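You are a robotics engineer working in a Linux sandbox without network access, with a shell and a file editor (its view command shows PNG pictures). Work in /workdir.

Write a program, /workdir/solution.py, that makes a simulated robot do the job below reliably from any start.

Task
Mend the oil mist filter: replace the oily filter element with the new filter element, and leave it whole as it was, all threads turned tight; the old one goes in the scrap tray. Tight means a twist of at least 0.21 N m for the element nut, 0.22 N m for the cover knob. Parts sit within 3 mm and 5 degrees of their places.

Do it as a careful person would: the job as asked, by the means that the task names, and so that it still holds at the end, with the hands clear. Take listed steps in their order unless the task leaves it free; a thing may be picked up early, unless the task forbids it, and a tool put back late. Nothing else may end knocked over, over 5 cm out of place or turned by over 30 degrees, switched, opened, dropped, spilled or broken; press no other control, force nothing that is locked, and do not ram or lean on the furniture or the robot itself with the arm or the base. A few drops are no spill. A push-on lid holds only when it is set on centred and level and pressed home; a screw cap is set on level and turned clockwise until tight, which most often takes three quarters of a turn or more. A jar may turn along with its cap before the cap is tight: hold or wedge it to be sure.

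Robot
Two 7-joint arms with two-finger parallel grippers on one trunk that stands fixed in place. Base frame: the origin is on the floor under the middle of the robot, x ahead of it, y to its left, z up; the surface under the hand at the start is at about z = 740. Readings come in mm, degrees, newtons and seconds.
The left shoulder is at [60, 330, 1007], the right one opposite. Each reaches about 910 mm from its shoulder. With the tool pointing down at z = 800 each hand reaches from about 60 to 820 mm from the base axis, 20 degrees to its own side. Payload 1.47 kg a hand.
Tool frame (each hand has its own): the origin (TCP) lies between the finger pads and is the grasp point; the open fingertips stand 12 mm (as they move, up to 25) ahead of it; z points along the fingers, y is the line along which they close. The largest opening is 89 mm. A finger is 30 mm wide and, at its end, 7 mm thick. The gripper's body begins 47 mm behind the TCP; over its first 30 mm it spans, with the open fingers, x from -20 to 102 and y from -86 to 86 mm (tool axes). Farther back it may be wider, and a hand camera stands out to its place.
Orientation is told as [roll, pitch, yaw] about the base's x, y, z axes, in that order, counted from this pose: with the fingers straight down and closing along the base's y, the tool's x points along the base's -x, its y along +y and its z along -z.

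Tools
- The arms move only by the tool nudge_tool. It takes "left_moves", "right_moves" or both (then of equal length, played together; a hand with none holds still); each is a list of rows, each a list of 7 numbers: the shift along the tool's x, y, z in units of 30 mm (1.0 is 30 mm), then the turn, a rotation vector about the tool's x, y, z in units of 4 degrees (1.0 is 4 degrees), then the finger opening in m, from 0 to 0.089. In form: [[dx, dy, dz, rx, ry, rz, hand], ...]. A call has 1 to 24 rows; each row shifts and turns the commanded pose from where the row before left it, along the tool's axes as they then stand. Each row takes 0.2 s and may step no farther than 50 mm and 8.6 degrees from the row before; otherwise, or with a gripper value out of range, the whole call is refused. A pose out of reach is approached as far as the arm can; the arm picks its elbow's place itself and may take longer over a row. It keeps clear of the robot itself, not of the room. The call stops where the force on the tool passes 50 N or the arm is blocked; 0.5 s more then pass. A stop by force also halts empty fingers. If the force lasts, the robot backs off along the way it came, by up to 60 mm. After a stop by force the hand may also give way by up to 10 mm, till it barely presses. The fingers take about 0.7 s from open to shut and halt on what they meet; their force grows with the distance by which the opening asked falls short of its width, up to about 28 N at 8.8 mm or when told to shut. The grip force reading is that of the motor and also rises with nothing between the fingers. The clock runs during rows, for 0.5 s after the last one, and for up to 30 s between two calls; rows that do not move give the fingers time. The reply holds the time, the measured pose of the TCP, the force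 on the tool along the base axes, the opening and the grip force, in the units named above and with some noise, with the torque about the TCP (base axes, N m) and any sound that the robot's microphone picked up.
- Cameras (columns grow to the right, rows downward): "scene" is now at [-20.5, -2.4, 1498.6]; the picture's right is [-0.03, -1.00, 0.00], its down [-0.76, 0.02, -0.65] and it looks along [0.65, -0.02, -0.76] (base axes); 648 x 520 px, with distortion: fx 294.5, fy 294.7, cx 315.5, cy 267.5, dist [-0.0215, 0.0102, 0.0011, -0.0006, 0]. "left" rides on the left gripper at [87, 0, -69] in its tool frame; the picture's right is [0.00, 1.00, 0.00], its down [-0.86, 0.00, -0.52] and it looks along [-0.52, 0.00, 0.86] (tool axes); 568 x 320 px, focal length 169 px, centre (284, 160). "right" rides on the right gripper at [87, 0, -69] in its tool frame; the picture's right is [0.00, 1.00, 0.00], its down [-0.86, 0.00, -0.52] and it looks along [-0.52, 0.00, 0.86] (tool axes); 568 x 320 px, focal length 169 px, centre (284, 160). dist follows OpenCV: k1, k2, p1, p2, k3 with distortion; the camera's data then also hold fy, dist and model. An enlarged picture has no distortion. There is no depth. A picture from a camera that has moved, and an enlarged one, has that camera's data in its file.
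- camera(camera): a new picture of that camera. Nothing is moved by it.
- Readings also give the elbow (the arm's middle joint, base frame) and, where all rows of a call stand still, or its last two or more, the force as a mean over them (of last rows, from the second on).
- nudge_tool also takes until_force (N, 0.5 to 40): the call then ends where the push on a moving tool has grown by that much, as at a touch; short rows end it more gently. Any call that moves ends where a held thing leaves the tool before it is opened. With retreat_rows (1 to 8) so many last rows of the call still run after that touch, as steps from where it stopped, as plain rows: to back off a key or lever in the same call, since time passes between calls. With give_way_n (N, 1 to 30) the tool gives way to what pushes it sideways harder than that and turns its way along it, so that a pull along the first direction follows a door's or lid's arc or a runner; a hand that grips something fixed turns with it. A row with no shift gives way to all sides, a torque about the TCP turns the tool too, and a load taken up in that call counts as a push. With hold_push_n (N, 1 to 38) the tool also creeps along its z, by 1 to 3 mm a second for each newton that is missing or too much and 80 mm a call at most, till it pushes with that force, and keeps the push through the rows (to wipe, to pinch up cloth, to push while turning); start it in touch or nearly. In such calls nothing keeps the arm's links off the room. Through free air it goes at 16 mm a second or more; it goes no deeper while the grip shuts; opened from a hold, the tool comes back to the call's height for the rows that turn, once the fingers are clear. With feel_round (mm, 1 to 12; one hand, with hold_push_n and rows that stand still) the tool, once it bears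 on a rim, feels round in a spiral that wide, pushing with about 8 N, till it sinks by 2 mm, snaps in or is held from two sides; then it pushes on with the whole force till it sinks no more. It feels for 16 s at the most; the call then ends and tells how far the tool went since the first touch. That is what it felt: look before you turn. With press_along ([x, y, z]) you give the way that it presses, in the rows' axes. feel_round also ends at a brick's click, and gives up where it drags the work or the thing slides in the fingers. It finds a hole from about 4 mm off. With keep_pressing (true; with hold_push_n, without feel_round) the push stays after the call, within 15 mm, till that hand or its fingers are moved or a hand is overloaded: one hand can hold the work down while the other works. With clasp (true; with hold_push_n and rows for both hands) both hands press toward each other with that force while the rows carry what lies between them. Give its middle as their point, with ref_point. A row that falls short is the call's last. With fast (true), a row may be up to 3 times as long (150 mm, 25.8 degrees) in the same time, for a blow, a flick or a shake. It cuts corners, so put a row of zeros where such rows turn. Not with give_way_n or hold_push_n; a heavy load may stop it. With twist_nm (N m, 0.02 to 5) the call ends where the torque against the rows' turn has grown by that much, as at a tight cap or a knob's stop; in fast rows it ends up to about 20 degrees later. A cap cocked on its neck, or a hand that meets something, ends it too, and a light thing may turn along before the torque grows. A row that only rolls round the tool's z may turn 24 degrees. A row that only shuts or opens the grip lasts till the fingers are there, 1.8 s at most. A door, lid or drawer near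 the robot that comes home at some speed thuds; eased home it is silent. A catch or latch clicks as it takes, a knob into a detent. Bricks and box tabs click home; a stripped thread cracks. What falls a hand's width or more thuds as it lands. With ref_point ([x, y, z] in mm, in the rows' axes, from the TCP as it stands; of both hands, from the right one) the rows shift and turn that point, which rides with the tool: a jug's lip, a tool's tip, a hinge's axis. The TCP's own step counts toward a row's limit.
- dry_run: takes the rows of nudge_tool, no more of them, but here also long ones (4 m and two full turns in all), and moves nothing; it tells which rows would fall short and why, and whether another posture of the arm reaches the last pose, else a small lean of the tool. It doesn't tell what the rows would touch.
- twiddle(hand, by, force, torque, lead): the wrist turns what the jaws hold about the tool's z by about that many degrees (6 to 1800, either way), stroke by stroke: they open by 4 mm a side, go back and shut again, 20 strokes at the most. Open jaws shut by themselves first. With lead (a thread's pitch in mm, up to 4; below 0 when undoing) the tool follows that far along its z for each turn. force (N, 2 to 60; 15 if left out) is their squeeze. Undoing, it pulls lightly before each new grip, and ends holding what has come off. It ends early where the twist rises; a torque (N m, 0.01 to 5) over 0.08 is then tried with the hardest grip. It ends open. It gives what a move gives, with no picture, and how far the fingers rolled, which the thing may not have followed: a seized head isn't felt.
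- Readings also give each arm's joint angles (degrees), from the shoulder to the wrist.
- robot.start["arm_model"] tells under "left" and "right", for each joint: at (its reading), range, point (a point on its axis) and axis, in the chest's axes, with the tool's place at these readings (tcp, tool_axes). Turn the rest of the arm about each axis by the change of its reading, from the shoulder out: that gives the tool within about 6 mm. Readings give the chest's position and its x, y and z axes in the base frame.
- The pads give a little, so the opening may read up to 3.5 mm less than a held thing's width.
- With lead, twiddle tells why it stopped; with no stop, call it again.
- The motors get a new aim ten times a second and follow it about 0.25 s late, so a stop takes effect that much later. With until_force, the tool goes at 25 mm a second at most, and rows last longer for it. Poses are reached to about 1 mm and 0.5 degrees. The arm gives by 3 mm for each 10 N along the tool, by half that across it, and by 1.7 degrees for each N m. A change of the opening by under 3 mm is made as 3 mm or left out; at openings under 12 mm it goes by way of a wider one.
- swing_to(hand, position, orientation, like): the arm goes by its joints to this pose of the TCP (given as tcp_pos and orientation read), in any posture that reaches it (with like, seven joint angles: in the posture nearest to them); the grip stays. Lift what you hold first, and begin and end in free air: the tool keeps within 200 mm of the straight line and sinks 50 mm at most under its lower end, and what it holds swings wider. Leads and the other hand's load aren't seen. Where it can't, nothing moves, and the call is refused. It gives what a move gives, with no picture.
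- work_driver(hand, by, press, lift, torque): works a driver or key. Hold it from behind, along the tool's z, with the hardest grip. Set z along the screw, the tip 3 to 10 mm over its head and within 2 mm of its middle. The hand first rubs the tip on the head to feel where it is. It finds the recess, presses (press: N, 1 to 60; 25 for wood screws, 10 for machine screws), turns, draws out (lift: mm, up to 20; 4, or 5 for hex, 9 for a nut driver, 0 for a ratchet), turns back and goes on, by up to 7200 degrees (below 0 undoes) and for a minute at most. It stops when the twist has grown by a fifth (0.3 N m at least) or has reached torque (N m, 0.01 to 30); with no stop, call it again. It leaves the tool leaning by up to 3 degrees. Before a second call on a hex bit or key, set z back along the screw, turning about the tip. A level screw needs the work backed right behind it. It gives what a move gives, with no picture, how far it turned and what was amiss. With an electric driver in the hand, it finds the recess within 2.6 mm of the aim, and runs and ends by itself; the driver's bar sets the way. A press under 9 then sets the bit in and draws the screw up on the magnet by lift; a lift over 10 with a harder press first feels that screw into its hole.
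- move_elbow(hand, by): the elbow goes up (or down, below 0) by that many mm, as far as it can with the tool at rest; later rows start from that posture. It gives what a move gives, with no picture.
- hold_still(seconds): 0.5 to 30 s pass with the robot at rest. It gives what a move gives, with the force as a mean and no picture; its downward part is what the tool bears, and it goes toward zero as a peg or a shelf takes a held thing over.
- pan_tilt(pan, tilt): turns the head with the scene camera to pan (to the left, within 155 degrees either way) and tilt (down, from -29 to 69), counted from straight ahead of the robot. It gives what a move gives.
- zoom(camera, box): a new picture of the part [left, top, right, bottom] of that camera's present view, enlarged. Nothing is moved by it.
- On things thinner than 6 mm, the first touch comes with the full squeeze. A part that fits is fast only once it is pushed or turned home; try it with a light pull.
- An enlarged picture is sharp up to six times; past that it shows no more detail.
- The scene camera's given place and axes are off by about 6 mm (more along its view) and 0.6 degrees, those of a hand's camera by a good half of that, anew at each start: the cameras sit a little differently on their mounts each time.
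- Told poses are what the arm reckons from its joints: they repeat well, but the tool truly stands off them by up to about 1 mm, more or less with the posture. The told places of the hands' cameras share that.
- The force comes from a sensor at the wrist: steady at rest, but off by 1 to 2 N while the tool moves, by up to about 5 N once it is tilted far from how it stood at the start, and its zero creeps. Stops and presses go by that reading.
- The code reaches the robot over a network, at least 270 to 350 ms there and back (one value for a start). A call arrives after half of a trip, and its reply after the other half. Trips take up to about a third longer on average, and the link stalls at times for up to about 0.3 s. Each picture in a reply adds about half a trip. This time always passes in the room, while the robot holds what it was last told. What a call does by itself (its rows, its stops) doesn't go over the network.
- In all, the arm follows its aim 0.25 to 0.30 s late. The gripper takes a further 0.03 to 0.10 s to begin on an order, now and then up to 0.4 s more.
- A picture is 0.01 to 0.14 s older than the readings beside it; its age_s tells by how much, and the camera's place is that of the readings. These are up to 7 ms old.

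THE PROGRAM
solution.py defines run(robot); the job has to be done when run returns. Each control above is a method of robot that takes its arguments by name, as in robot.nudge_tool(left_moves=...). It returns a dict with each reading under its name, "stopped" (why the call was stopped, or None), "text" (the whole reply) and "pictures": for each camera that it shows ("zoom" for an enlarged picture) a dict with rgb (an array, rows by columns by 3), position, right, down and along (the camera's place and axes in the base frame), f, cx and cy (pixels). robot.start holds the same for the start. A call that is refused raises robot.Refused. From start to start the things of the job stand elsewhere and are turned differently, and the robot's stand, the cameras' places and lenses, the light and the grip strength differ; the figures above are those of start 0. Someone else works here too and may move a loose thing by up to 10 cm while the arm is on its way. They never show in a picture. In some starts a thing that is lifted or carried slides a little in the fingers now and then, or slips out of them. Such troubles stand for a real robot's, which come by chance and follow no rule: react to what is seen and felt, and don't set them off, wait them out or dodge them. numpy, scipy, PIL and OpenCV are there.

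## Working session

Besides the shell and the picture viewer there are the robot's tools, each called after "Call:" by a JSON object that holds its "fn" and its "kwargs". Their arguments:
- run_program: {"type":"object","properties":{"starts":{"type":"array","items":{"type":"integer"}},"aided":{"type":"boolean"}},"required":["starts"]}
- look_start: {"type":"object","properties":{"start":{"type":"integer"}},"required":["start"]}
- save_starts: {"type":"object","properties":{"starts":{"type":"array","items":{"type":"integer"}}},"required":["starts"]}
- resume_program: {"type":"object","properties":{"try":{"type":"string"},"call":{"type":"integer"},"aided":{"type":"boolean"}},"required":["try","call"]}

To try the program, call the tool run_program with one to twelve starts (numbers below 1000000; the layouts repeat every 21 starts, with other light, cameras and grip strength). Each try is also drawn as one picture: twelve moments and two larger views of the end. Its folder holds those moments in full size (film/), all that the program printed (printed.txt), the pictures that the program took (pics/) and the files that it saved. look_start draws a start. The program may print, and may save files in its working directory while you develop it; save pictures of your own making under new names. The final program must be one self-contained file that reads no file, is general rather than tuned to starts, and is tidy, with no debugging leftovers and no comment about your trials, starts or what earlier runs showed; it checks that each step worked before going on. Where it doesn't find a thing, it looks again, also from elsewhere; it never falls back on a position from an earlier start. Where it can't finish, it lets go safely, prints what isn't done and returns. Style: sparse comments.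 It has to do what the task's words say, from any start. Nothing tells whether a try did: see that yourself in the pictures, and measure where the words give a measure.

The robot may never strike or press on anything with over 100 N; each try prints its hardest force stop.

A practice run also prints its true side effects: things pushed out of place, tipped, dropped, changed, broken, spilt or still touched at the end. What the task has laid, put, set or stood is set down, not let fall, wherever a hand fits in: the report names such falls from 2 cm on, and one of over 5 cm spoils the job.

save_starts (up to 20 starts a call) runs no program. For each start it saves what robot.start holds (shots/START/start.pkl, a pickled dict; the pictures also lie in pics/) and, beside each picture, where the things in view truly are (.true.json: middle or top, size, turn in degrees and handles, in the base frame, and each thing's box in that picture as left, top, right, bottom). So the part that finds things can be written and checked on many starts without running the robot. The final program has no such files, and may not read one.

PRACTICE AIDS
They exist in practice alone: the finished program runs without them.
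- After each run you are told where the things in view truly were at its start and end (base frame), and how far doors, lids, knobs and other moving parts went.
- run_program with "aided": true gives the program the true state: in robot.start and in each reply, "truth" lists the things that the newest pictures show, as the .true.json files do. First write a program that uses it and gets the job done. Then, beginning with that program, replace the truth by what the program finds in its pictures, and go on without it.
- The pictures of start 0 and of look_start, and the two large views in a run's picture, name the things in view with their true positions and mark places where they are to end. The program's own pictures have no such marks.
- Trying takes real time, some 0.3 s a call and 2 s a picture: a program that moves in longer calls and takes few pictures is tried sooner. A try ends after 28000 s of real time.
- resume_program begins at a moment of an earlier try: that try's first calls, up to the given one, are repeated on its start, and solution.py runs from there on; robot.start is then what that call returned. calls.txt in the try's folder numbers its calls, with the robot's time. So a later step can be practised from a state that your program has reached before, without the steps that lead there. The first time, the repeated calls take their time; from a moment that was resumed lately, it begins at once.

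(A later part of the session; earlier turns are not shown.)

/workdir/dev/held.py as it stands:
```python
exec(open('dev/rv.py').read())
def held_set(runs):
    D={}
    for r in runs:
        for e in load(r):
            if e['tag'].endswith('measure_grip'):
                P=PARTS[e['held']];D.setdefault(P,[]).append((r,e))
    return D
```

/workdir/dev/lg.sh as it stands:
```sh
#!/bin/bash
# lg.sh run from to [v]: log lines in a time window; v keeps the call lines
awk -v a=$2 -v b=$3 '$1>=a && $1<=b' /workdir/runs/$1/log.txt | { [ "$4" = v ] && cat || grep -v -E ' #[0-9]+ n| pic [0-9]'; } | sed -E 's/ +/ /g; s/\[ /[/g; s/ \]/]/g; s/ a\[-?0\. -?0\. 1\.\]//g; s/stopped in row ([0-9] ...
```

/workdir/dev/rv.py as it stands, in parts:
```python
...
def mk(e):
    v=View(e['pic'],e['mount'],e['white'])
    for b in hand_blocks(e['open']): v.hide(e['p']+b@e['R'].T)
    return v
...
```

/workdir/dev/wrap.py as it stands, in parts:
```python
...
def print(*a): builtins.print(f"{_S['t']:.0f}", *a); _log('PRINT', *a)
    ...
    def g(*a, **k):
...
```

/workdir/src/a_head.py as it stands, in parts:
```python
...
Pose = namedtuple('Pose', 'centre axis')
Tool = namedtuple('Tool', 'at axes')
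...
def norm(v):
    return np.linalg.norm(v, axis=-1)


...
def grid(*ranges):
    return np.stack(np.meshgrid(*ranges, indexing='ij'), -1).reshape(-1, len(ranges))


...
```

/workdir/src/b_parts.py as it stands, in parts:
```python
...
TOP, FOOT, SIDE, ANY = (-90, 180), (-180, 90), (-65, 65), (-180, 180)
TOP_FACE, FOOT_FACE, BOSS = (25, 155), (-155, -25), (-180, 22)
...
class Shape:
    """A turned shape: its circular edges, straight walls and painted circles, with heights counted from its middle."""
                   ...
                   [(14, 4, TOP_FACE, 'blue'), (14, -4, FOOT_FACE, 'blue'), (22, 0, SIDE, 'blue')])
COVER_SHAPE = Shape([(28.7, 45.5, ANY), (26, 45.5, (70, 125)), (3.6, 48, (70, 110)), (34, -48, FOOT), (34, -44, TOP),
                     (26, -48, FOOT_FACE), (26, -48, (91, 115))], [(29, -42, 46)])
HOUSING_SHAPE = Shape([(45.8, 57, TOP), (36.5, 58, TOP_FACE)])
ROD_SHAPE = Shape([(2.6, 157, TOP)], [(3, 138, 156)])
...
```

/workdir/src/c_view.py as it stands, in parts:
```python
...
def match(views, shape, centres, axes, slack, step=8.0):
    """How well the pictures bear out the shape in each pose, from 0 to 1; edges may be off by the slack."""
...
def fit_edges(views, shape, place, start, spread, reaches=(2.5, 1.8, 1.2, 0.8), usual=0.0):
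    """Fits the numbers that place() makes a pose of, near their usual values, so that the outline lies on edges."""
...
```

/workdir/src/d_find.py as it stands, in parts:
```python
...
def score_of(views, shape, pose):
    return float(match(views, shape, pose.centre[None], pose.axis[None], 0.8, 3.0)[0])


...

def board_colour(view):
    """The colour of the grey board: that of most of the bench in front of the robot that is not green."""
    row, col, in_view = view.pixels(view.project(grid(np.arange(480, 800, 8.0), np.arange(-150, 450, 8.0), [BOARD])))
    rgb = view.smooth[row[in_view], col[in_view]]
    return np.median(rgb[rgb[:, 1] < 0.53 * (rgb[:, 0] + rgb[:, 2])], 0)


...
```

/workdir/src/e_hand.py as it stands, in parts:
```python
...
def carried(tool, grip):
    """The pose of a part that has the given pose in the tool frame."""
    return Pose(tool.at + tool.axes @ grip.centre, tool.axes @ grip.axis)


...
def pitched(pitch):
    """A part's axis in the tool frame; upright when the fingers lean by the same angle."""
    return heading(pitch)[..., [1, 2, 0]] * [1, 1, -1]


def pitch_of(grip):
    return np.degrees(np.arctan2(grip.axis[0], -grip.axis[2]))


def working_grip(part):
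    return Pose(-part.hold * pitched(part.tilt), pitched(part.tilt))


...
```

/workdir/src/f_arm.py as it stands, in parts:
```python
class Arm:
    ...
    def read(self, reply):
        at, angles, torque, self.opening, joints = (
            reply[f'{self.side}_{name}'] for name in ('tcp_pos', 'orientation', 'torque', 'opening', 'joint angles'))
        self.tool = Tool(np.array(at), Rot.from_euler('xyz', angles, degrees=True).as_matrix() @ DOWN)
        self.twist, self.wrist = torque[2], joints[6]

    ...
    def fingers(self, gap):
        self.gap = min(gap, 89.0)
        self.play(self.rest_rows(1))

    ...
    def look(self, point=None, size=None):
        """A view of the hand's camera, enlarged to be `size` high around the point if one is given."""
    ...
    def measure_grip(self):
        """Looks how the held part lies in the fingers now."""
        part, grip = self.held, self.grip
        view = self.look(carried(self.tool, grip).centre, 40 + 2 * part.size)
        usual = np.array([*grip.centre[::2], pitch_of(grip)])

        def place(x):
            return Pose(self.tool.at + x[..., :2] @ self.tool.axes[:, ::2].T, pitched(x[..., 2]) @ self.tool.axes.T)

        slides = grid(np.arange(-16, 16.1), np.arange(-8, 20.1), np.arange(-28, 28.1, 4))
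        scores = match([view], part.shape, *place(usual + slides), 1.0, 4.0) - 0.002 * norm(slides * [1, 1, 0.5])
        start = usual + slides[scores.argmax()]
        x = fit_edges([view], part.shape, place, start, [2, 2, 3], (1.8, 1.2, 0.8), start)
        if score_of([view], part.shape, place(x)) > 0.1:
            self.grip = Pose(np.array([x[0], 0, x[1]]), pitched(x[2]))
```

View /workdir/pics/h1.png

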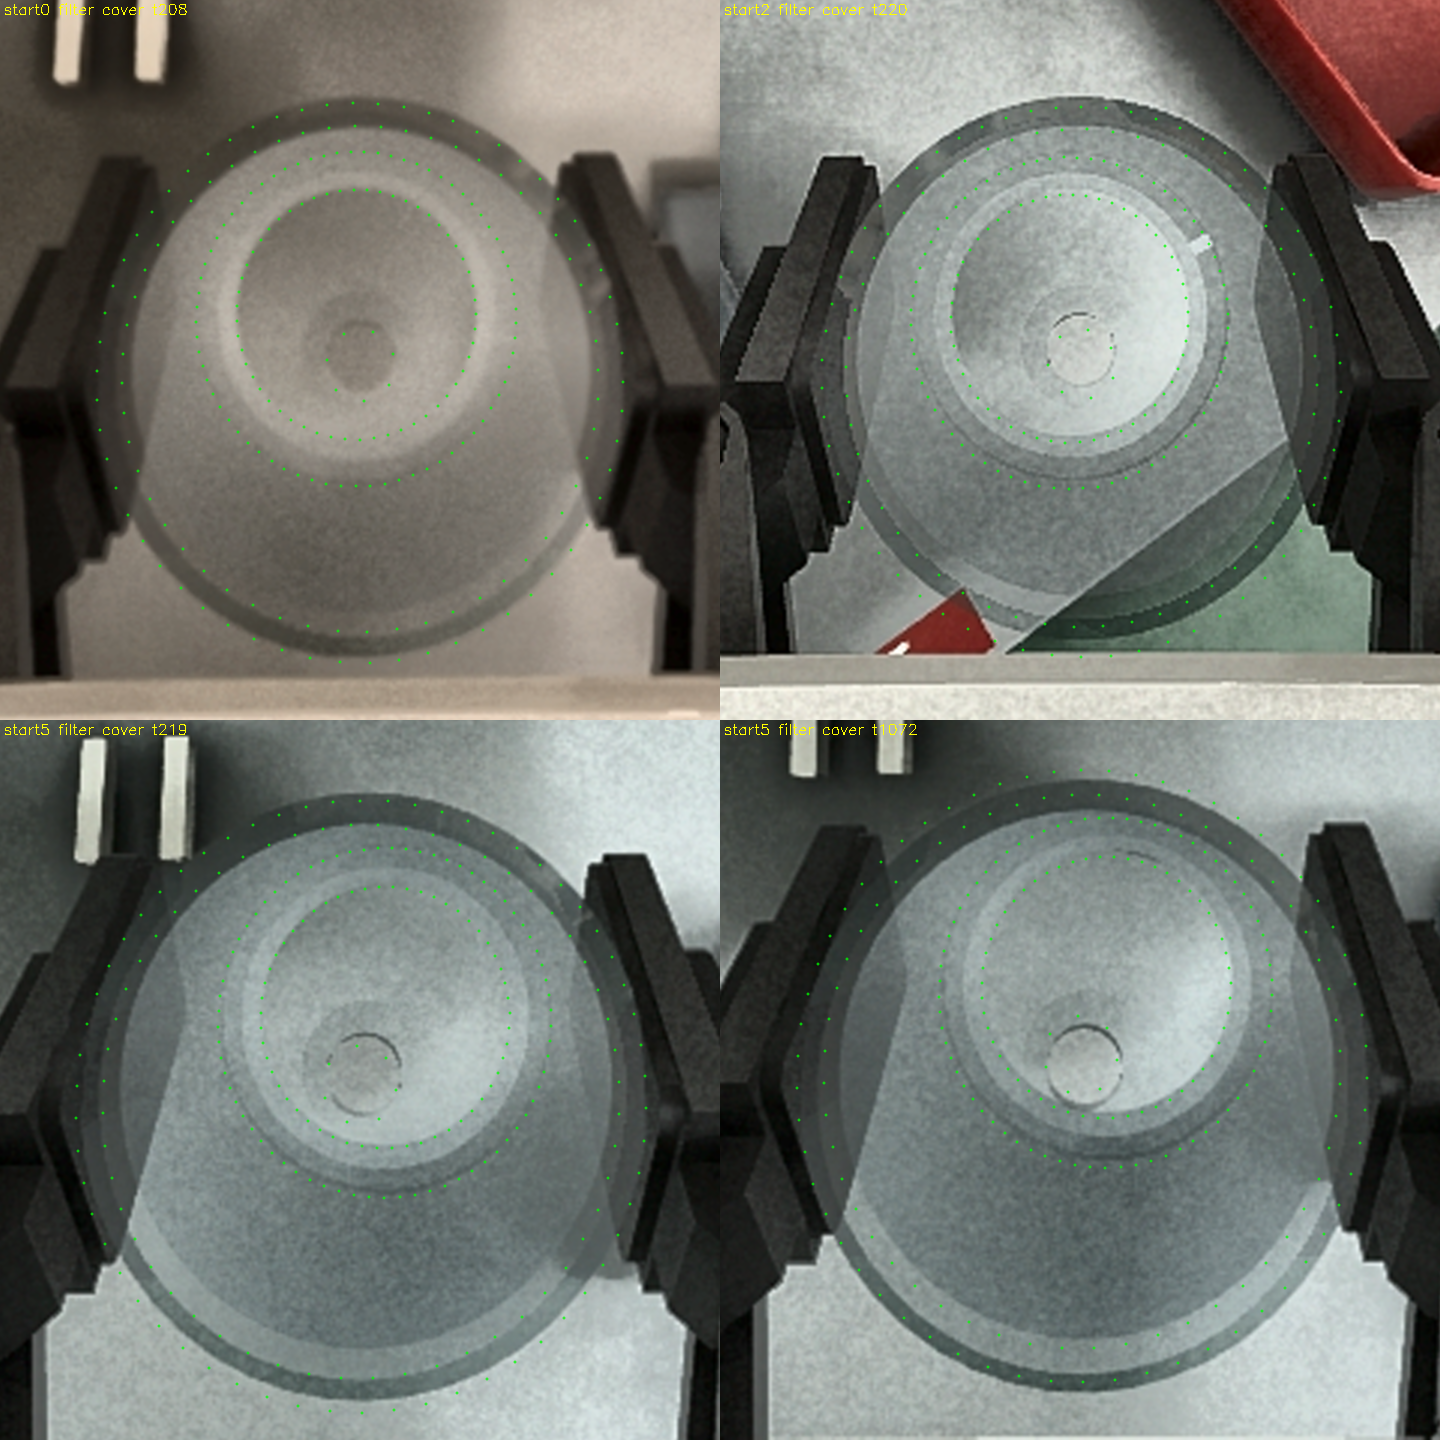

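```bash
cd /workdir && python3 - <<'EOF'
p='src/b_parts.py';s=open(p).read()
a=s.index('COVER_SHAPE =');b=s.index('HOUSING_SHAPE')
s=s[:a]+'''COVER_SHAPE = Shape([(28.7, 45.5, ANY), (26, 45.5, (70, 125)), (3.7, 48, (70, 110)), (34, -48, FOOT), (33.5, -44, TOP),
                     (26, -48, FOOT_FACE), (26, -48, (91, 115)), (29.8, -48, (91, 115))], [(29, -42, 46)])
'''+s[b:]
open(p,'w').write(s)
p='src/d_find.py';s=open(p).read()
s=s.replace('''def board_colour(view):''','''def fit_grip(view, part, tool, grip):
    """How the part lies in the fingers. Only clear evidence counts for a slide, and clearer still for a twist."""
    pitch = pitch_of(grip)
    ways = np.array([pitched(pitch + 90), grip.axis])

    def slid(x):
        return Pose(grip.centre + x[..., :2] @ ways, pitched(pitch + x[..., 2]))

    def place(x):
        return Pose(tool.at + slid(x).centre @ tool.axes.T, slid(x).axis @ tool.axes.T)

    slides = grid(np.arange(-14, 14.1), np.arange(-20, 8.1), [-24, -18, -13, -9, -6, -3, 0, 3, 6, 9, 13, 18, 24])
    odd = np.abs(slides) > [1.5, 1.5, 1]
    scores = match([view], part.shape, *place(slides), 0.8, 4.0) * (1 - odd @ [0.08, 0.1, 0.12] - 0.004 * norm(slides))
    best = slides[scores.argmax()]
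    x = fit_edges([view], part.shape, place, best, np.where(odd[scores.argmax()], 2, [1, 0.5, 0.4]), (1.2, 0.8, 0.5), best)
    return slid(x) if score_of([view], part.shape, place(x)) > 0.15 else grip


def board_colour(view):''')
open(p,'w').write(s)
p='src/f_arm.py';s=open(p).read()
a=s.index('        part, grip = self.held, self.grip\n        view = self.look(carried')
s=s[:a]+'''        view = self.look(carried(self.tool, self.grip).centre, 40 + 2 * self.held.size)
        self.grip = fit_grip(view, self.held, self.tool, self.grip)
'''
open(p,'w').write(s)
EOF
cat > dev/h4.py <<'EOF'
exec(open('dev/held.py').read())
D=held_set(sys.argv[1:] or ['010_start0','010_start2','010_start5'])
for P,L in D.items():
    print(P.name)
    for r,e in L:
        view=mk(e);tool=Tool(e['p'],e['R']);g=working_grip(P)
        ways=np.array([pitched(P.tilt+90),g.axis]);out=''
        for d in ([0,0,0],[0,4,0],[0,9,0],[3,3,0],[-2,4,5],[4,2,-8],[0,0,3]):
            q=fit_grip(view,P,tool,Pose(g.centre+np.array(d[:2])@ways,pitched(P.tilt+d[2])))
            out+=' |%5.1f%5.1f%5.1f'%(*ways@(q.centre-g.centre),pitch_of(q)-P.tilt)
        print(f"{r[9:]} {e['t']:5.0f}",out)
EOF
time python3 dev/h4.py
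```

```text
cover knob
0   161  | -0.2  0.2  0.1 |  0.0  0.4  0.1 |  0.0  0.4  0.1 |  1.6  1.8 -0.1 | -0.9 -0.3  1.1 | -0.0  0.4  0.5 | -0.6 -0.1  2.9
0   882  | -0.3 -0.8 -0.0 | -0.1 -0.7 -0.0 | -0.1 -0.7 -0.0 |  1.8  2.0  0.0 | -1.6 -2.2  5.0 |  0.9  0.4 -2.3 | -0.3 -1.0  3.0
0   895  | -0.3 -0.8  0.0 | -0.5 -1.0  0.0 | -0.5 -1.0  0.0 | -0.3 -0.8  0.0 | -2.3 -2.8  5.0 |  0.8  0.4 -2.2 | -0.3 -1.0  3.0
0   931  | -0.8 -0.8  0.0 | -0.6 -0.6 -0.0 | -0.6 -0.6 -0.0 |  1.4  2.1  0.0 | -1.7 -1.8  5.0 |  0.4  0.4 -1.6 | -1.0 -1.0  3.0
2   171  | -0.0 -0.1 -0.0 | -0.2 -0.3 -0.0 | -0.2 -0.3 -0.0 |  1.6  2.0  0.1 | -0.9 -0.9  0.6 |  0.3  0.2 -0.0 | -0.9 -1.1  3.0
2  1241  | -0.8 -1.1 -0.0 | -0.8 -1.2  0.0 | -0.8 -1.2  0.0 | -0.8 -1.1  0.0 | -2.5 -2.9  5.0 |  0.5  0.3 -2.6 | -0.9 -1.1  3.0
2  1256  | -0.8 -1.1  0.0 | -0.9 -1.1  0.0 | -0.9 -1.1  0.0 | -0.9 -1.1  0.0 | -2.6 -2.9  5.0 |  2.8  2.9 -8.0 | -0.9 -1.1  3.0
2  1295  | -0.9 -0.8  0.0 | -0.7 -0.6 -0.0 | -0.7 -0.6 -0.0 |  1.4  2.1  0.0 | -2.5 -2.5  5.0 |  0.3  0.4 -1.6 | -1.0 -1.0  2.9
5   172  | -0.7 -0.1  0.0 | -0.9 -0.3  0.0 | -0.9 -0.3  0.0 | -0.8 -0.3  0.0 | -1.1 -0.5  0.1 | -0.2  0.3 -0.6 | -0.9 -0.1  3.0
5  1552  | -0.1 -0.0 -0.0 | -0.1 -0.0 -0.0 | -0.1 -0.0 -0.0 |  1.6  2.0 -0.0 | -1.5 -1.5  5.0 |  0.4  0.4 -1.2 | -1.0 -1.0  3.0
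filter cover
0   208  | -0.0 -0.0 -0.1 |  0.1 -0.6 -0.1 |  0.1 -0.6 -0.1 |  0.2  2.0 -0.0 | -1.5  2.9  2.3 |  6.0  2.3 -8.0 |  0.1 -0.0 -0.3
0   815  |  0.2 -0.9  0.1 |  0.2 -0.7  0.0 |  0.2 -0.7  0.0 | -0.2  2.0 -0.2 | -2.5 -3.4  5.0 |  5.1  2.2 -7.8 |  0.1 -0.9  0.2
2   220  |  1.2  0.0 -0.0 |  1.1  0.8 -0.1 |  1.1  0.8 -0.1 |  1.1  0.8 -0.1 |  0.9  2.6 -0.5 |  6.1  1.5 -7.9 |  1.2 -0.1  0.0
2  1113  |  0.3 -0.9  0.0 |  0.0  1.0 -0.1 |  0.0  1.0 -0.1 | -0.0  1.8 -0.2 | -2.6 -3.3  5.1 |  5.4  1.3 -7.9 |  0.2 -0.1 -0.1
5   219  |  0.1  0.2 -0.1 |  0.8 -4.3 -0.0 |  0.8 -4.3 -0.0 |  0.6  1.8  0.1 | -2.6 -5.1  5.0 |  6.2  2.3 -8.0 |  0.1  0.2 -0.2
5   929  | -1.0  1.1  0.1 | -1.0  3.9 -0.2 | -1.0  1.6  0.1 | -0.9  2.0  0.1 | -1.0  4.8 -0.6 |  5.0  2.2 -8.1 |  0.7 -1.1  3.0
5  1072  | -1.0 -4.4 -0.2 | -1.0 -4.4 -0.2 | -1.0 -4.4 -0.2 |  1.5  1.9  0.2 | -0.7  2.9 -1.9 |  4.2  2.0 -7.9 |  0.7 -0.1 -2.4
5  1105  | -0.5 -0.0  0.2 | -0.9  4.0 -0.2 | -0.5 -0.1  0.2 |  4.1  2.0 -6.4 |  5.0  2.4 -7.7 |  5.0  2.2 -7.9 |  1.0 -1.1  2.8
5  1267  | -0.9 -4.7 -0.1 | -0.9 -4.7 -0.1 | -0.9 -4.7 -0.1 |  1.6  1.9  0.2 |  0.4 -3.0 -1.0 | -0.1  0.3 -1.2 |  0.6  0.9 -2.3
5  1305  | -0.4 -0.9  0.0 | -0.3 -1.0  0.0 | -0.3 -1.0  0.0 |  4.0  2.0 -6.4 | -3.5 -2.3  5.1 |  5.1  1.2 -8.0 | -0.4 -0.9  0.1
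5  1454  | -0.1 -3.8  0.1 | -0.1 -3.8  0.1 | -0.1 -3.8  0.1 | -0.1 -3.8  0.1 |  0.4 -3.7 -0.7 |  5.5 -1.4 -8.0 | -0.2 -3.9  0.2
5  1489  |  0.2  0.1  0.1 |  0.2  0.8  0.1 |  0.4 -0.4  0.2 |  0.2  0.8  0.1 |  6.0  2.3 -8.0 |  6.0  2.3 -8.0 |  0.2  0.1  0.2
element nut
0   351  | -1.3  0.2  0.1 |  1.3  2.7 -0.1 | -0.2  1.3  0.0 |  1.7  2.9 -0.1 | -2.2 -0.4  5.0 | -0.3  1.2  0.6 | -0.9  0.9  2.9
0   614  | -0.5 -1.0 -0.0 | -1.0 -1.5  0.0 | -1.0 -1.5  0.0 |  1.8  2.0  0.0 | -3.6 -3.8  5.0 |  2.9  1.9 -3.8 | -0.9 -1.0  3.0
2   377  | -1.0  0.1  0.0 | -0.4  0.6 -0.0 | -0.4  0.6 -0.0 |  1.6  3.0 -0.0 | -3.7 -2.0  4.9 | -0.8  0.3  0.3 | -1.2  0.1  2.9
2   902  | -0.1 -1.1  0.0 | -0.3 -1.4  0.0 | -0.3 -1.4  0.0 |  3.2  1.9 -0.0 | -3.7 -4.5  5.0 |  3.2  1.8 -2.0 | -0.4 -1.0  3.0
5   366  | -0.2  0.9 -0.0 | -0.3  0.7 -0.0 | -0.3  0.7 -0.0 |  1.9  2.9 -0.0 | -3.6 -1.8  5.0 | -0.9  0.3  0.4 | -1.2  0.1  3.0
5   719  | -0.9 -0.9  0.0 | -0.7 -0.7  0.0 | -0.7 -0.7  0.0 |  2.2  1.8 -0.0 | -3.6 -3.0  5.0 |  3.2  2.7 -2.0 | -1.1 -1.0  2.9
pressure disc
0   394  | -0.0 -0.0 -0.1 | -0.0 -0.0 -0.1 | -0.0 -0.0 -0.1 |  1.4  2.0 -0.1 | -2.5 -2.7  5.0 |  2.4  2.7 -2.5 | -1.1 -1.1  2.9
0   557  | -0.9 -0.7  0.1 | -0.5 -0.3  0.0 | -0.5 -0.3  0.0 |  1.2  2.0 -0.1 | -3.6 -3.9  5.0 |  2.3  2.7 -2.4 | -1.2 -1.0  2.9
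2   424  | -0.2  0.0 -0.1 | -0.1  0.1 -0.1 | -0.1  0.1 -0.1 |  2.2  2.0  0.0 | -2.7 -2.9  4.9 |  2.2  2.8 -2.4 | -0.9 -1.1  2.9
2   852  |  1.1 -1.0 -0.1 |  1.0 -1.1 -0.1 |  1.0 -1.1 -0.1 |  1.4 -0.6 -0.1 | -1.5 -4.0  5.0 |  2.7  0.8 -2.1 |  0.9 -1.1  3.0
5   406  | -0.2 -0.8  0.0 |  0.2 -0.3 -0.0 |  0.2 -0.3 -0.0 |  1.9  1.9 -0.1 | -2.3 -3.2  5.0 |  3.0  2.7 -2.5 | -0.2 -1.0  3.0
5   664  |  0.1  0.7 -0.1 | -0.2  0.3 -0.1 | -0.2  0.3 -0.1 |  1.7  3.0 -0.0 | -3.3 -3.2  5.0 |  1.0  1.5 -1.4 | -1.2 -1.0  2.9
oily element
0   443  | -0.1  0.1  0.1 | -0.1  0.1  0.1 | -0.1  0.1  0.1 |  0.1  1.7 -0.0 | -2.3 -0.2  5.0 |  3.7  2.1 -8.0 | -1.2  0.7  2.9
2   477  |  0.7  0.1  0.1 |  0.8  0.3  0.1 |  0.8  0.3  0.1 |  1.2  1.8  0.1 | -1.4  0.1  5.0 |  4.1  1.1 -8.0 | -0.8 -0.8  3.0
5   461  | -0.1 -0.1  0.0 | -0.2 -0.4  0.0 | -0.2 -0.4  0.0 | -0.2 -0.5  0.0 | -2.4 -1.0  5.0 | -0.2  0.2  0.2 | -1.4 -0.1  2.9
new element
0   485  | -0.1 -0.8  0.2 |  0.0 -0.4  0.2 |  0.0 -0.4  0.2 |  0.9  1.9  0.1 | -0.9  2.9  5.0 |  3.9  2.0 -8.0 | -1.2 -0.8  3.0
2   526  |  0.8 -0.3  0.1 |  0.7 -0.6  0.1 |  0.7 -0.6  0.1 |  1.8  2.9  0.0 | -1.5 -0.9  5.0 |  4.5  1.9 -8.0 | -0.3 -0.1  3.0
2   728  | -4.0 -1.1 -0.0 | -4.0 -2.0 -0.0 | -4.0 -2.0 -0.0 | -4.0 -2.0 -0.0 | -3.4 -1.8 -1.2 | -0.0  0.4 -8.0 | -2.1 -1.0 -3.8
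2   767  | -1.4 -5.3 -0.1 | -1.4 -5.3 -0.1 | -1.4 -5.3 -0.1 | -1.4 -5.3 -0.0 | -3.7 -5.8  5.0 |  3.9  2.0 -8.0 | -1.4 -5.3 -0.1
5   510  | -0.1 -0.9  0.1 |  0.2 -0.1  0.2 |  0.2 -0.1  0.2 |  0.9  2.0  0.1 | -1.9 -0.4  5.0 |  3.9  2.2 -8.0 | -1.1 -0.8  3.0
real	2m2.687s
user	3m2.235s
sys	0m3.632s
```

```bash
cd /workdir && for r in 010_start0 010_start2 010_start5; do echo $r; awk '/> nip_up/{on=1;printf "\n"} /< nip_up/{on=0; print $0} on&&/ #[0-9]+ n/{for(i=1;i<=NF;i++) if($i=="tq") printf "%s(%s) ", $(i+1), $(i+3)}' runs/$r/log.txt; done; grep -n -B6 '> nip_up' runs/010_start0/log.txt | cut -c1-220 | sed -E 's/ +/ /g'
```

```text
010_start0

0.02(37.5) 0.01(37.5) 0.0(27.5) 0.1(27.5) 0.13(27.5) 0.11(27.5) 0.18(27.5) 0.2(27.5) 0.23(27.5) 0.24(28.1) 0.23(28.1) 0.23(28.1) 0.18(28.1) 0.13(27.5) 0.15(27.5) 0.19(27.5) 0.28(27.5) 0.28(27.5) 0.21(28.1) 0.2(28.1) 0.16(28.1) 0.13(27.5) 0.17(27.5) 0.11(27.5) 0.18(27.5) 0.3(28.1) 0.29(28.1)  783.6    < nip_up -> 0.29 TRUE [590.0, 180.0, 884.0] yaw101.0 tilt0 @654.7

0.02(45.6) 0.02(45.6) 0.01(35.9) 0.05(35.9) 0.12(35.9) 0.08(35.9) 0.21(35.9) 0.3(35.9) 0.32(35.9) 0.31(35.9) 0.44(35.9) 1074.8    < nip_up -> 0.42 TRUE [589.0, 180.0, 914.0] yaw-135.0 tilt0 @965.9
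010_start2

0.0(37.7) -0.01(37.7) -0.06(27.5) 0.16(27.5) 0.1(27.5) 0.24(27.5) 0.2(27.5) 0.21(28.1) 0.14(28.1) 0.08(27.5) 0.08(27.5) 0.16(27.5) 0.24(27.5) 0.25(27.5) 0.28(27.5) 0.23(28.1) 0.19(28.1) 0.1(28.1) 0.15(27.5) 0.14(27.5) 0.17(27.3) 0.21(27.5) 0.22(27.5) 0.2(28.1) 0.16(28.1) 0.19(28.1) 0.13(27.5) 1080.1    < nip_up -> 0.29 TRUE [640.0, 130.0, 885.0] yaw-101.0 tilt0 @938.5

0.01(45.5) 0.0(45.5) -0.06(36.0) 0.05(36.0) 0.08(36.0) 0.21(36.0) 0.21(36.0) 0.19(36.0) 0.22(36.0) 0.35(36.0) 1446.1    < nip_up -> 0.35 TRUE [639.0, 131.0, 914.0] yaw-134.0 tilt0 @1333.9
010_start5

-0.01(37.7) -0.01(37.7) 0.01(28.1) 0.07(28.1) 0.1(27.6) 0.08(27.6) 0.12(27.6) 0.14(27.6) 0.14(27.6) 0.16(27.6) 0.24(27.6) 0.19(27.6) 0.21(28.1) 0.19(28.1) 0.13(28.1) 0.07(27.6) 0.11(27.6) 0.13(27.6) 0.23(27.6) 0.25(27.6) 0.17(28.1) 0.19(28.1) 0.09(28.1) 0.07(27.6) 0.11(27.6) 0.16(27.6) 0.26(27.6)  894.6    < nip_up -> 0.27 TRUE [589.0, 181.0, 885.0] yaw96.0 tilt0 @761.7

-0.02(45.5) -0.01(45.5) 0.04(35.1) 0.15(35.1) 0.04(35.1) 0.15(35.1) 0.03(35.1) 0.27(35.1) 0.1(35.1) 0.24(35.6) -0.02(35.6) 0.06(35.6) 0.05(35.6) 0.49(35.6) 1708.5    < nip_up -> 0.50 TRUE [588.0, 181.0, 914.0] yaw-136.0 tilt0 @1585.1
663- 731.0 #378 n1 [589.5, 180.2, 898.5] [0.0, -0.1, -56.1] f [ 0.2 -0.1 -0.6] tq 0.0 op 27.5 q7 137.6
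664- 736.7 #379 n24 [589.1, 180.0, 897.4] [-0.1, 0.1, 3.9] f [ 0.3 -2. -0.7] tq 0.01 op 27.5 q7 -150.3
665- 737.9 #380 n1 [589.4, 180.2, 898.8] [-0.1, 0.1, 3.9] f [-0.3 -0.7 -1.1] tq 0.02 op 38.1 q7 -150.3
666- 741.3 #381 n13 [589.1, 180.6, 898.6] [0.0, -0.2, -55.6] f [-0.6 -0.3 -0.4] tq 0.01 op 38.1 q7 138.0
667- 742.6 #382 n1 [589.3, 180.5, 898.6] [0.1, -0.2, -55.9] f [-0.3 -0.4 -0.5] tq 0.01 op 28.1 q7 137.8
668- 745.1 #383 n24 [589.3, 179.7, 898.0] [-0.1, 0.0, -146.0] f [-1.8 -1.2 -0.5] tq -0.05 op 28.1 q7 50.9 stopped in row 9 (left hand): the torque grew by the amount asked; the commanded pose is now the measured one
669: 745.1 > nip_up element nut
--
940-1044.8 #539 n1 [589.5, 179.8, 925.7] [-0.2, 0.0, -57.7] f [ 0.2 0. -0.7] tq 0.0 op 35.9 q7 138.3
941-1050.5 #540 n24 [589.7, 180.3, 925.1] [0.0, 0.1, 1.9] f [ 2.8 -1.8 -0.7] tq 0.07 op 35.9 q7 -150.3
942-1051.7 #541 n1 [589.5, 180.3, 926.2] [0.1, 0.0, 1.9] f [ 0.6 -0.8 -1.8] tq 0.03 op 45.9 q7 -150.3
943-1055.2 #542 n13 [589.2, 179.8, 925.9] [-0.2, 0.1, -57.3] f [-0.6 -0.2 -0.9] tq 0.03 op 45.9 q7 138.7
944-1056.7 #543 n1 [589.4, 180.2, 926.0] [-0.1, 0.1, -57.5] f [ 0.3 -0.2 -0.8] tq 0.02 op 35.1 q7 138.5
945-1059.2 #544 n24 [589.5, 180.1, 925.8] [-0.1, 0.1, -150.0] f [ 0.7 -0.7 -0.9] tq -0.13 op 35.1 q7 49.3 stopped in row 9 (left hand): the torque grew by the amount asked; the commanded pose is now the measured one
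946:1059.2 > nip_up cover knob
```

```bash
cd /workdir && W=200 dev/lg.sh 010_start0 470 660
```

```text
 471.4 = feel 800.00 -> False at [687.1 -18.3 800.2] f[0.6 -0.6 -0.2]
 472.8 = settle T[687.1 -18.2 800.] b-29 t45  at [686.9 -18.3 800.1] f[0.5 -0.6 -0.2]
 474.8 > lift 
 476.5 = feel 808.00 -> False at [687.9 -18. 807.2] f[0.4 -0.6 -0.7]
 477.9 = feel 820.00 -> False at [687.2 -18.4 819.4] f[0.6 -0.5 -0.9]
 477.9 > put_on_rod new element
 477.9 > locate_filter 
 482.2 score 0.52 P[589.8 179.9 749.5]
 482.2 < locate_filter -> . [589.83 179.92 749.53] TRUE [590.0, 180.0, 828.0]
 484.8 score 0.45 P[592.1 179.2 955.6] a[-0.07 0.02 1.]
 484.8 = measure_grip  grip[-13.01 0. 15.71] p40.9 world P[592.1 179.2 955.6] a[-0.07 0.02 1.] TRUE [590.0, 180.0, 956.0] yaw42.0 tilt0 @484.8
 484.8 > insert T[589.4 180. 851.9] b-16 t41 15
 487.6 = settle T[589.4 180. 977.4] b-16 t41  at [589.8 180.1 977.2] f[0.4 -0.6 -1.]
 494.9 = feel 866.93 -> False at [589.8 180.1 866.] f[0.3 -0.3 -0.7]
 497.8 = settle T[589.4 180. 866.9] b-16 t41  at [589.5 180. 866.5] f[0.4 -0.4 -1.]
 501.2 = feel 841.93 -> True at [590.5 179.7 863.5] f[2.6 -0.3 0.3]
 508.8 = settle T[590.6 180. 867.5] b-16 t41  at [590.8 179.8 867.5] f[0.6 -0.2 -1.]
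 509.8 = feel 866.93 -> False at [590.7 180. 866.5] f[0.3 -0.5 -1.]
 514.1 = settle T[590.6 180. 866.9] b-16 t41  at [590.8 179.8 867.] f[0.4 -0.5 -1.]
 520.0 = feel 841.93 -> True at [592.4 179.6 853.3] f[3.5 -0.9 -0.1]
 520.0 < insert -> True
 523.7 < put_on_rod -> True TRUE [590.0, 180.0, 956.0] yaw42.0 tilt0 @484.8
 523.7 > find new element
 523.7 > confirm new element P[589.8 179.9 831.5]
 523.7 > locate_filter 
 525.2 score 0.64 P[589.9 180. 749.5]
 525.2 < locate_filter -> . [589.93 179.95 749.53] TRUE [590.0, 180.0, 828.0]
 525.2 score 0.48 P[589.9 180. 831.5]
 525.2 < confirm -> P[589.9 180. 831.5] TRUE [590.0, 180.0, 832.0] yaw43.0 tilt0 @525.2
 525.2 < find -> P[589.9 180. 831.5] TRUE [590.0, 180.0, 832.0] yaw43.0 tilt0 @525.2
 525.2 > achieve . pressure disc
 525.2 > find pressure disc
 525.2 > confirm pressure disc P[542.7 400.2 754.]
 525.2 = choose_grasp pressure disc P[542.7 400.2 754.] True -> G(T[542.7 400.2 774.9] b8 t0 [-0. -0. 20.9] p0 gap60) TRUE [542.0, 400.0, 754.0] yaw-66.0 tilt0 @525.2
 531.0 = feel 848.81 -> False at [542.6 400. 847.6] f[-0.3 -0.6 -0.5]
 531.0 score 0.65 P[542.7 400.4 754.]
 531.0 < confirm -> P[542.7 400.4 754.] TRUE [542.0, 400.0, 754.0] yaw-66.0 tilt0 @531.0
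 531.0 < find -> P[542.7 400.4 754.] TRUE [542.0, 400.0, 754.0] yaw-66.0 tilt0 @531.0
 531.0 = choose_grasp pressure disc P[542.7 400.4 754.] True -> G(T[542.7 400.4 774.9] b8 t0 [-0. -0. 20.9] p0 gap60) TRUE [542.0, 400.0, 754.0] yaw-66.0 tilt0 @531.0
 531.0 > pick pressure disc G(T[542.7 400.4 774.9] b8 t0 [-0. -0. 20.9] p0 gap60)
 531.0 > reach_round G(T[542.7 400.4 774.9] b8 t0 [-0. -0. 20.9] p0 gap60)
 538.1 = feel 774.90 -> False at [542.7 399.6 773.6] f[0.1 -0.6 -0.5]
 543.9 = settle T[542.7 400.4 774.9] b8 t0  at [542.2 401. 774.7] f[-0.1 -0.5 -0.6]
 546.0 > lift 
 547.7 = feel 782.90 -> False at [541.9 401. 782.6] f[-0.1 -0.4 -1.2]
 551.3 = feel 851.41 -> False at [542.2 401.3 851.3] f[0.1 -0.4 -1.]
 551.3 > put_on_rod pressure disc
 551.3 > locate_filter 
 554.3 score 0.66 P[589.6 180. 749.5]
 554.3 < locate_filter -> . [589.59 180.01 749.53] TRUE [590.0, 180.0, 828.0]
 556.9 score 0.65 P[589.6 180.8 930.] a[-0.01 0. 1.]
 556.9 = measure_grip  grip[-0.93 0. 21.86] p-0.7 world P[589.6 180.8 930.] a[-0.01 0. 1.] TRUE [590.0, 181.0, 931.0] yaw-90.0 tilt0 @556.9
 556.9 > insert T[590.8 179.7 887.4] b-16 t-1 15
 563.7 = settle T[590.8 179.7 952.8] b-16 t-1  at [591.2 180.3 953.2] f[-0.2 -0.4 -1.]
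 567.1 = feel 902.38 -> False at [590.1 179.7 901.6] f[-0.4 -0.5 -0.7]
 572.9 = settle T[590.8 179.7 902.4] b-16 t-1  at [590.8 179.6 903.1] f[-1.3 -0.4 -0.8]
 577.3 = feel 877.38 -> True at [590.8 179.6 886.6] f[-0.2 -0.4 -0.2]
 577.3 < insert -> True
 580.2 < put_on_rod -> True TRUE [590.0, 181.0, 931.0] yaw-90.0 tilt0 @556.9
 580.2 > find pressure disc
 580.2 > confirm pressure disc P[589.6 180. 865.5]
 580.2 > locate_filter 
 582.7 score 0.66 P[589.7 180.3 749.5]
 582.7 < locate_filter -> . [589.72 180.34 749.53] TRUE [590.0, 180.0, 828.0]
 582.7 score 0.61 P[589.7 180.3 865.5]
 582.7 < confirm -> P[589.7 180.3 865.5] TRUE [590.0, 180.0, 866.0] yaw-90.0 tilt0 @582.7
 582.7 < find -> P[589.7 180.3 865.5] TRUE [590.0, 180.0, 866.0] yaw-90.0 tilt0 @582.7
 582.7 > achieve . element nut
 582.7 > find element nut
 582.7 > confirm element nut P[501.8 297.3 758.]
 582.7 = choose_grasp element nut P[501.8 297.3 758.] True -> G(T[501.8 297.3 777.7] b-34 t0 [-0. -0. 19.7] p0 gap44) TRUE [502.0, 297.0, 758.0] yaw-137.0 tilt0 @582.7
 589.0 = feel 842.53 -> False at [502.3 297.6 842.5] f[-0.3 -0.6 -0.4]
 589.0 score 0.63 P[501.5 297.5 758.]
 589.0 < confirm -> P[501.5 297.5 758.] TRUE [502.0, 297.0, 758.0] yaw-137.0 tilt0 @589.0
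 589.0 < find -> P[501.5 297.5 758.] TRUE [502.0, 297.0, 758.0] yaw-137.0 tilt0 @589.0
 589.0 = choose_grasp element nut P[501.5 297.5 758.] True -> G(T[501.5 297.5 777.7] b-34 t0 [-0. -0. 19.7] p0 gap44) TRUE [502.0, 297.0, 758.0] yaw-137.0 tilt0 @589.0
 589.0 > pick element nut G(T[501.5 297.5 777.7] b-34 t0 [-0. -0. 19.7] p0 gap44)
 589.0 > reach_round G(T[501.5 297.5 777.7] b-34 t0 [-0. -0. 19.7] p0 gap44)
 595.8 = feel 777.70 -> False at [501.7 297.2 777.4] f[-0.4 -0.2 -0.4]
 600.2 = settle T[501.5 297.5 777.7] b-34 t0  at [501.5 297.5 777.7] f[-0.2 -0.5 -0.4]
 601.6 > lift 
 603.4 = feel 785.70 -> False at [501.4 297.5 786.1] f[-0.5 -0.4 -1.1]
 606.6 = feel 842.53 -> False at [501. 297.5 842.7] f[-0.2 -0.5 -1.2]
 606.6 > put_on_rod element nut
 606.6 > locate_filter 
 609.1 score 0.65 P[589.6 180.1 749.5]
 609.1 < locate_filter -> . [589.59 180.09 749.53] TRUE [590.0, 180.0, 828.0]
 614.5 score 0.60 P[589.9 179.6 933.7] a[-0.01 0.01 1.]
 614.5 = measure_grip  grip[-0.86 0. 21.04] p0.6 world P[589.9 179.6 933.7] a[-0.01 0.01 1.] TRUE [590.0, 180.0, 935.0] yaw21.0 tilt0 @614.5
 614.5 > insert T[589.2 180.6 905.6] b124 t1 6
 621.2 = settle T[589.2 180.6 956.] b124 t1  at [588.6 179.9 956.3] f[-0.2 -0.5 -1.2]
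 624.5 = feel 911.58 -> False at [588.4 180.4 911.3] f[-0.2 -0.3 -1.2]
 630.3 = settle T[589.2 180.6 911.6] b124 t1  at [589.1 181.2 912.3] f[0.2 -1. -1.]
 633.7 = feel 895.58 -> True at [589.7 179.9 905.2] f[0.4 -2.8 -0.1]
 633.7 < insert -> True
 633.7 > catch_thread 
 646.8 = comes_free -> False
 646.8 < catch_thread -> True
 650.0 < put_on_rod -> True TRUE [590.0, 180.0, 935.0] yaw21.0 tilt0 @614.5
 650.0 > find element nut
 650.0 > confirm element nut P[589.6 180.1 883.7]
 650.0 > locate_filter 
 654.7 score 0.65 P[589.4 180.2 749.5]
 654.7 < locate_filter -> . [589.39 180.17 749.53] TRUE [590.0, 180.0, 828.0]
 654.7 score 0.64 P[589.4 180.2 883.7]
 654.7 < confirm -> P[589.4 180.2 883.7] TRUE [590.0, 180.0, 884.0] yaw101.0 tilt0 @654.7
 654.7 < find -> P[589.4 180.2 883.7] TRUE [590.0, 180.0, 884.0] yaw101.0 tilt0 @654.7
 654.7 > tighten element nut P[589.4 180.2 883.7]
 654.7 > reach_round G(T[589.4 180.2 898.2] b-16 t0 [-0. -0. 19.7] p0 gap44)
```

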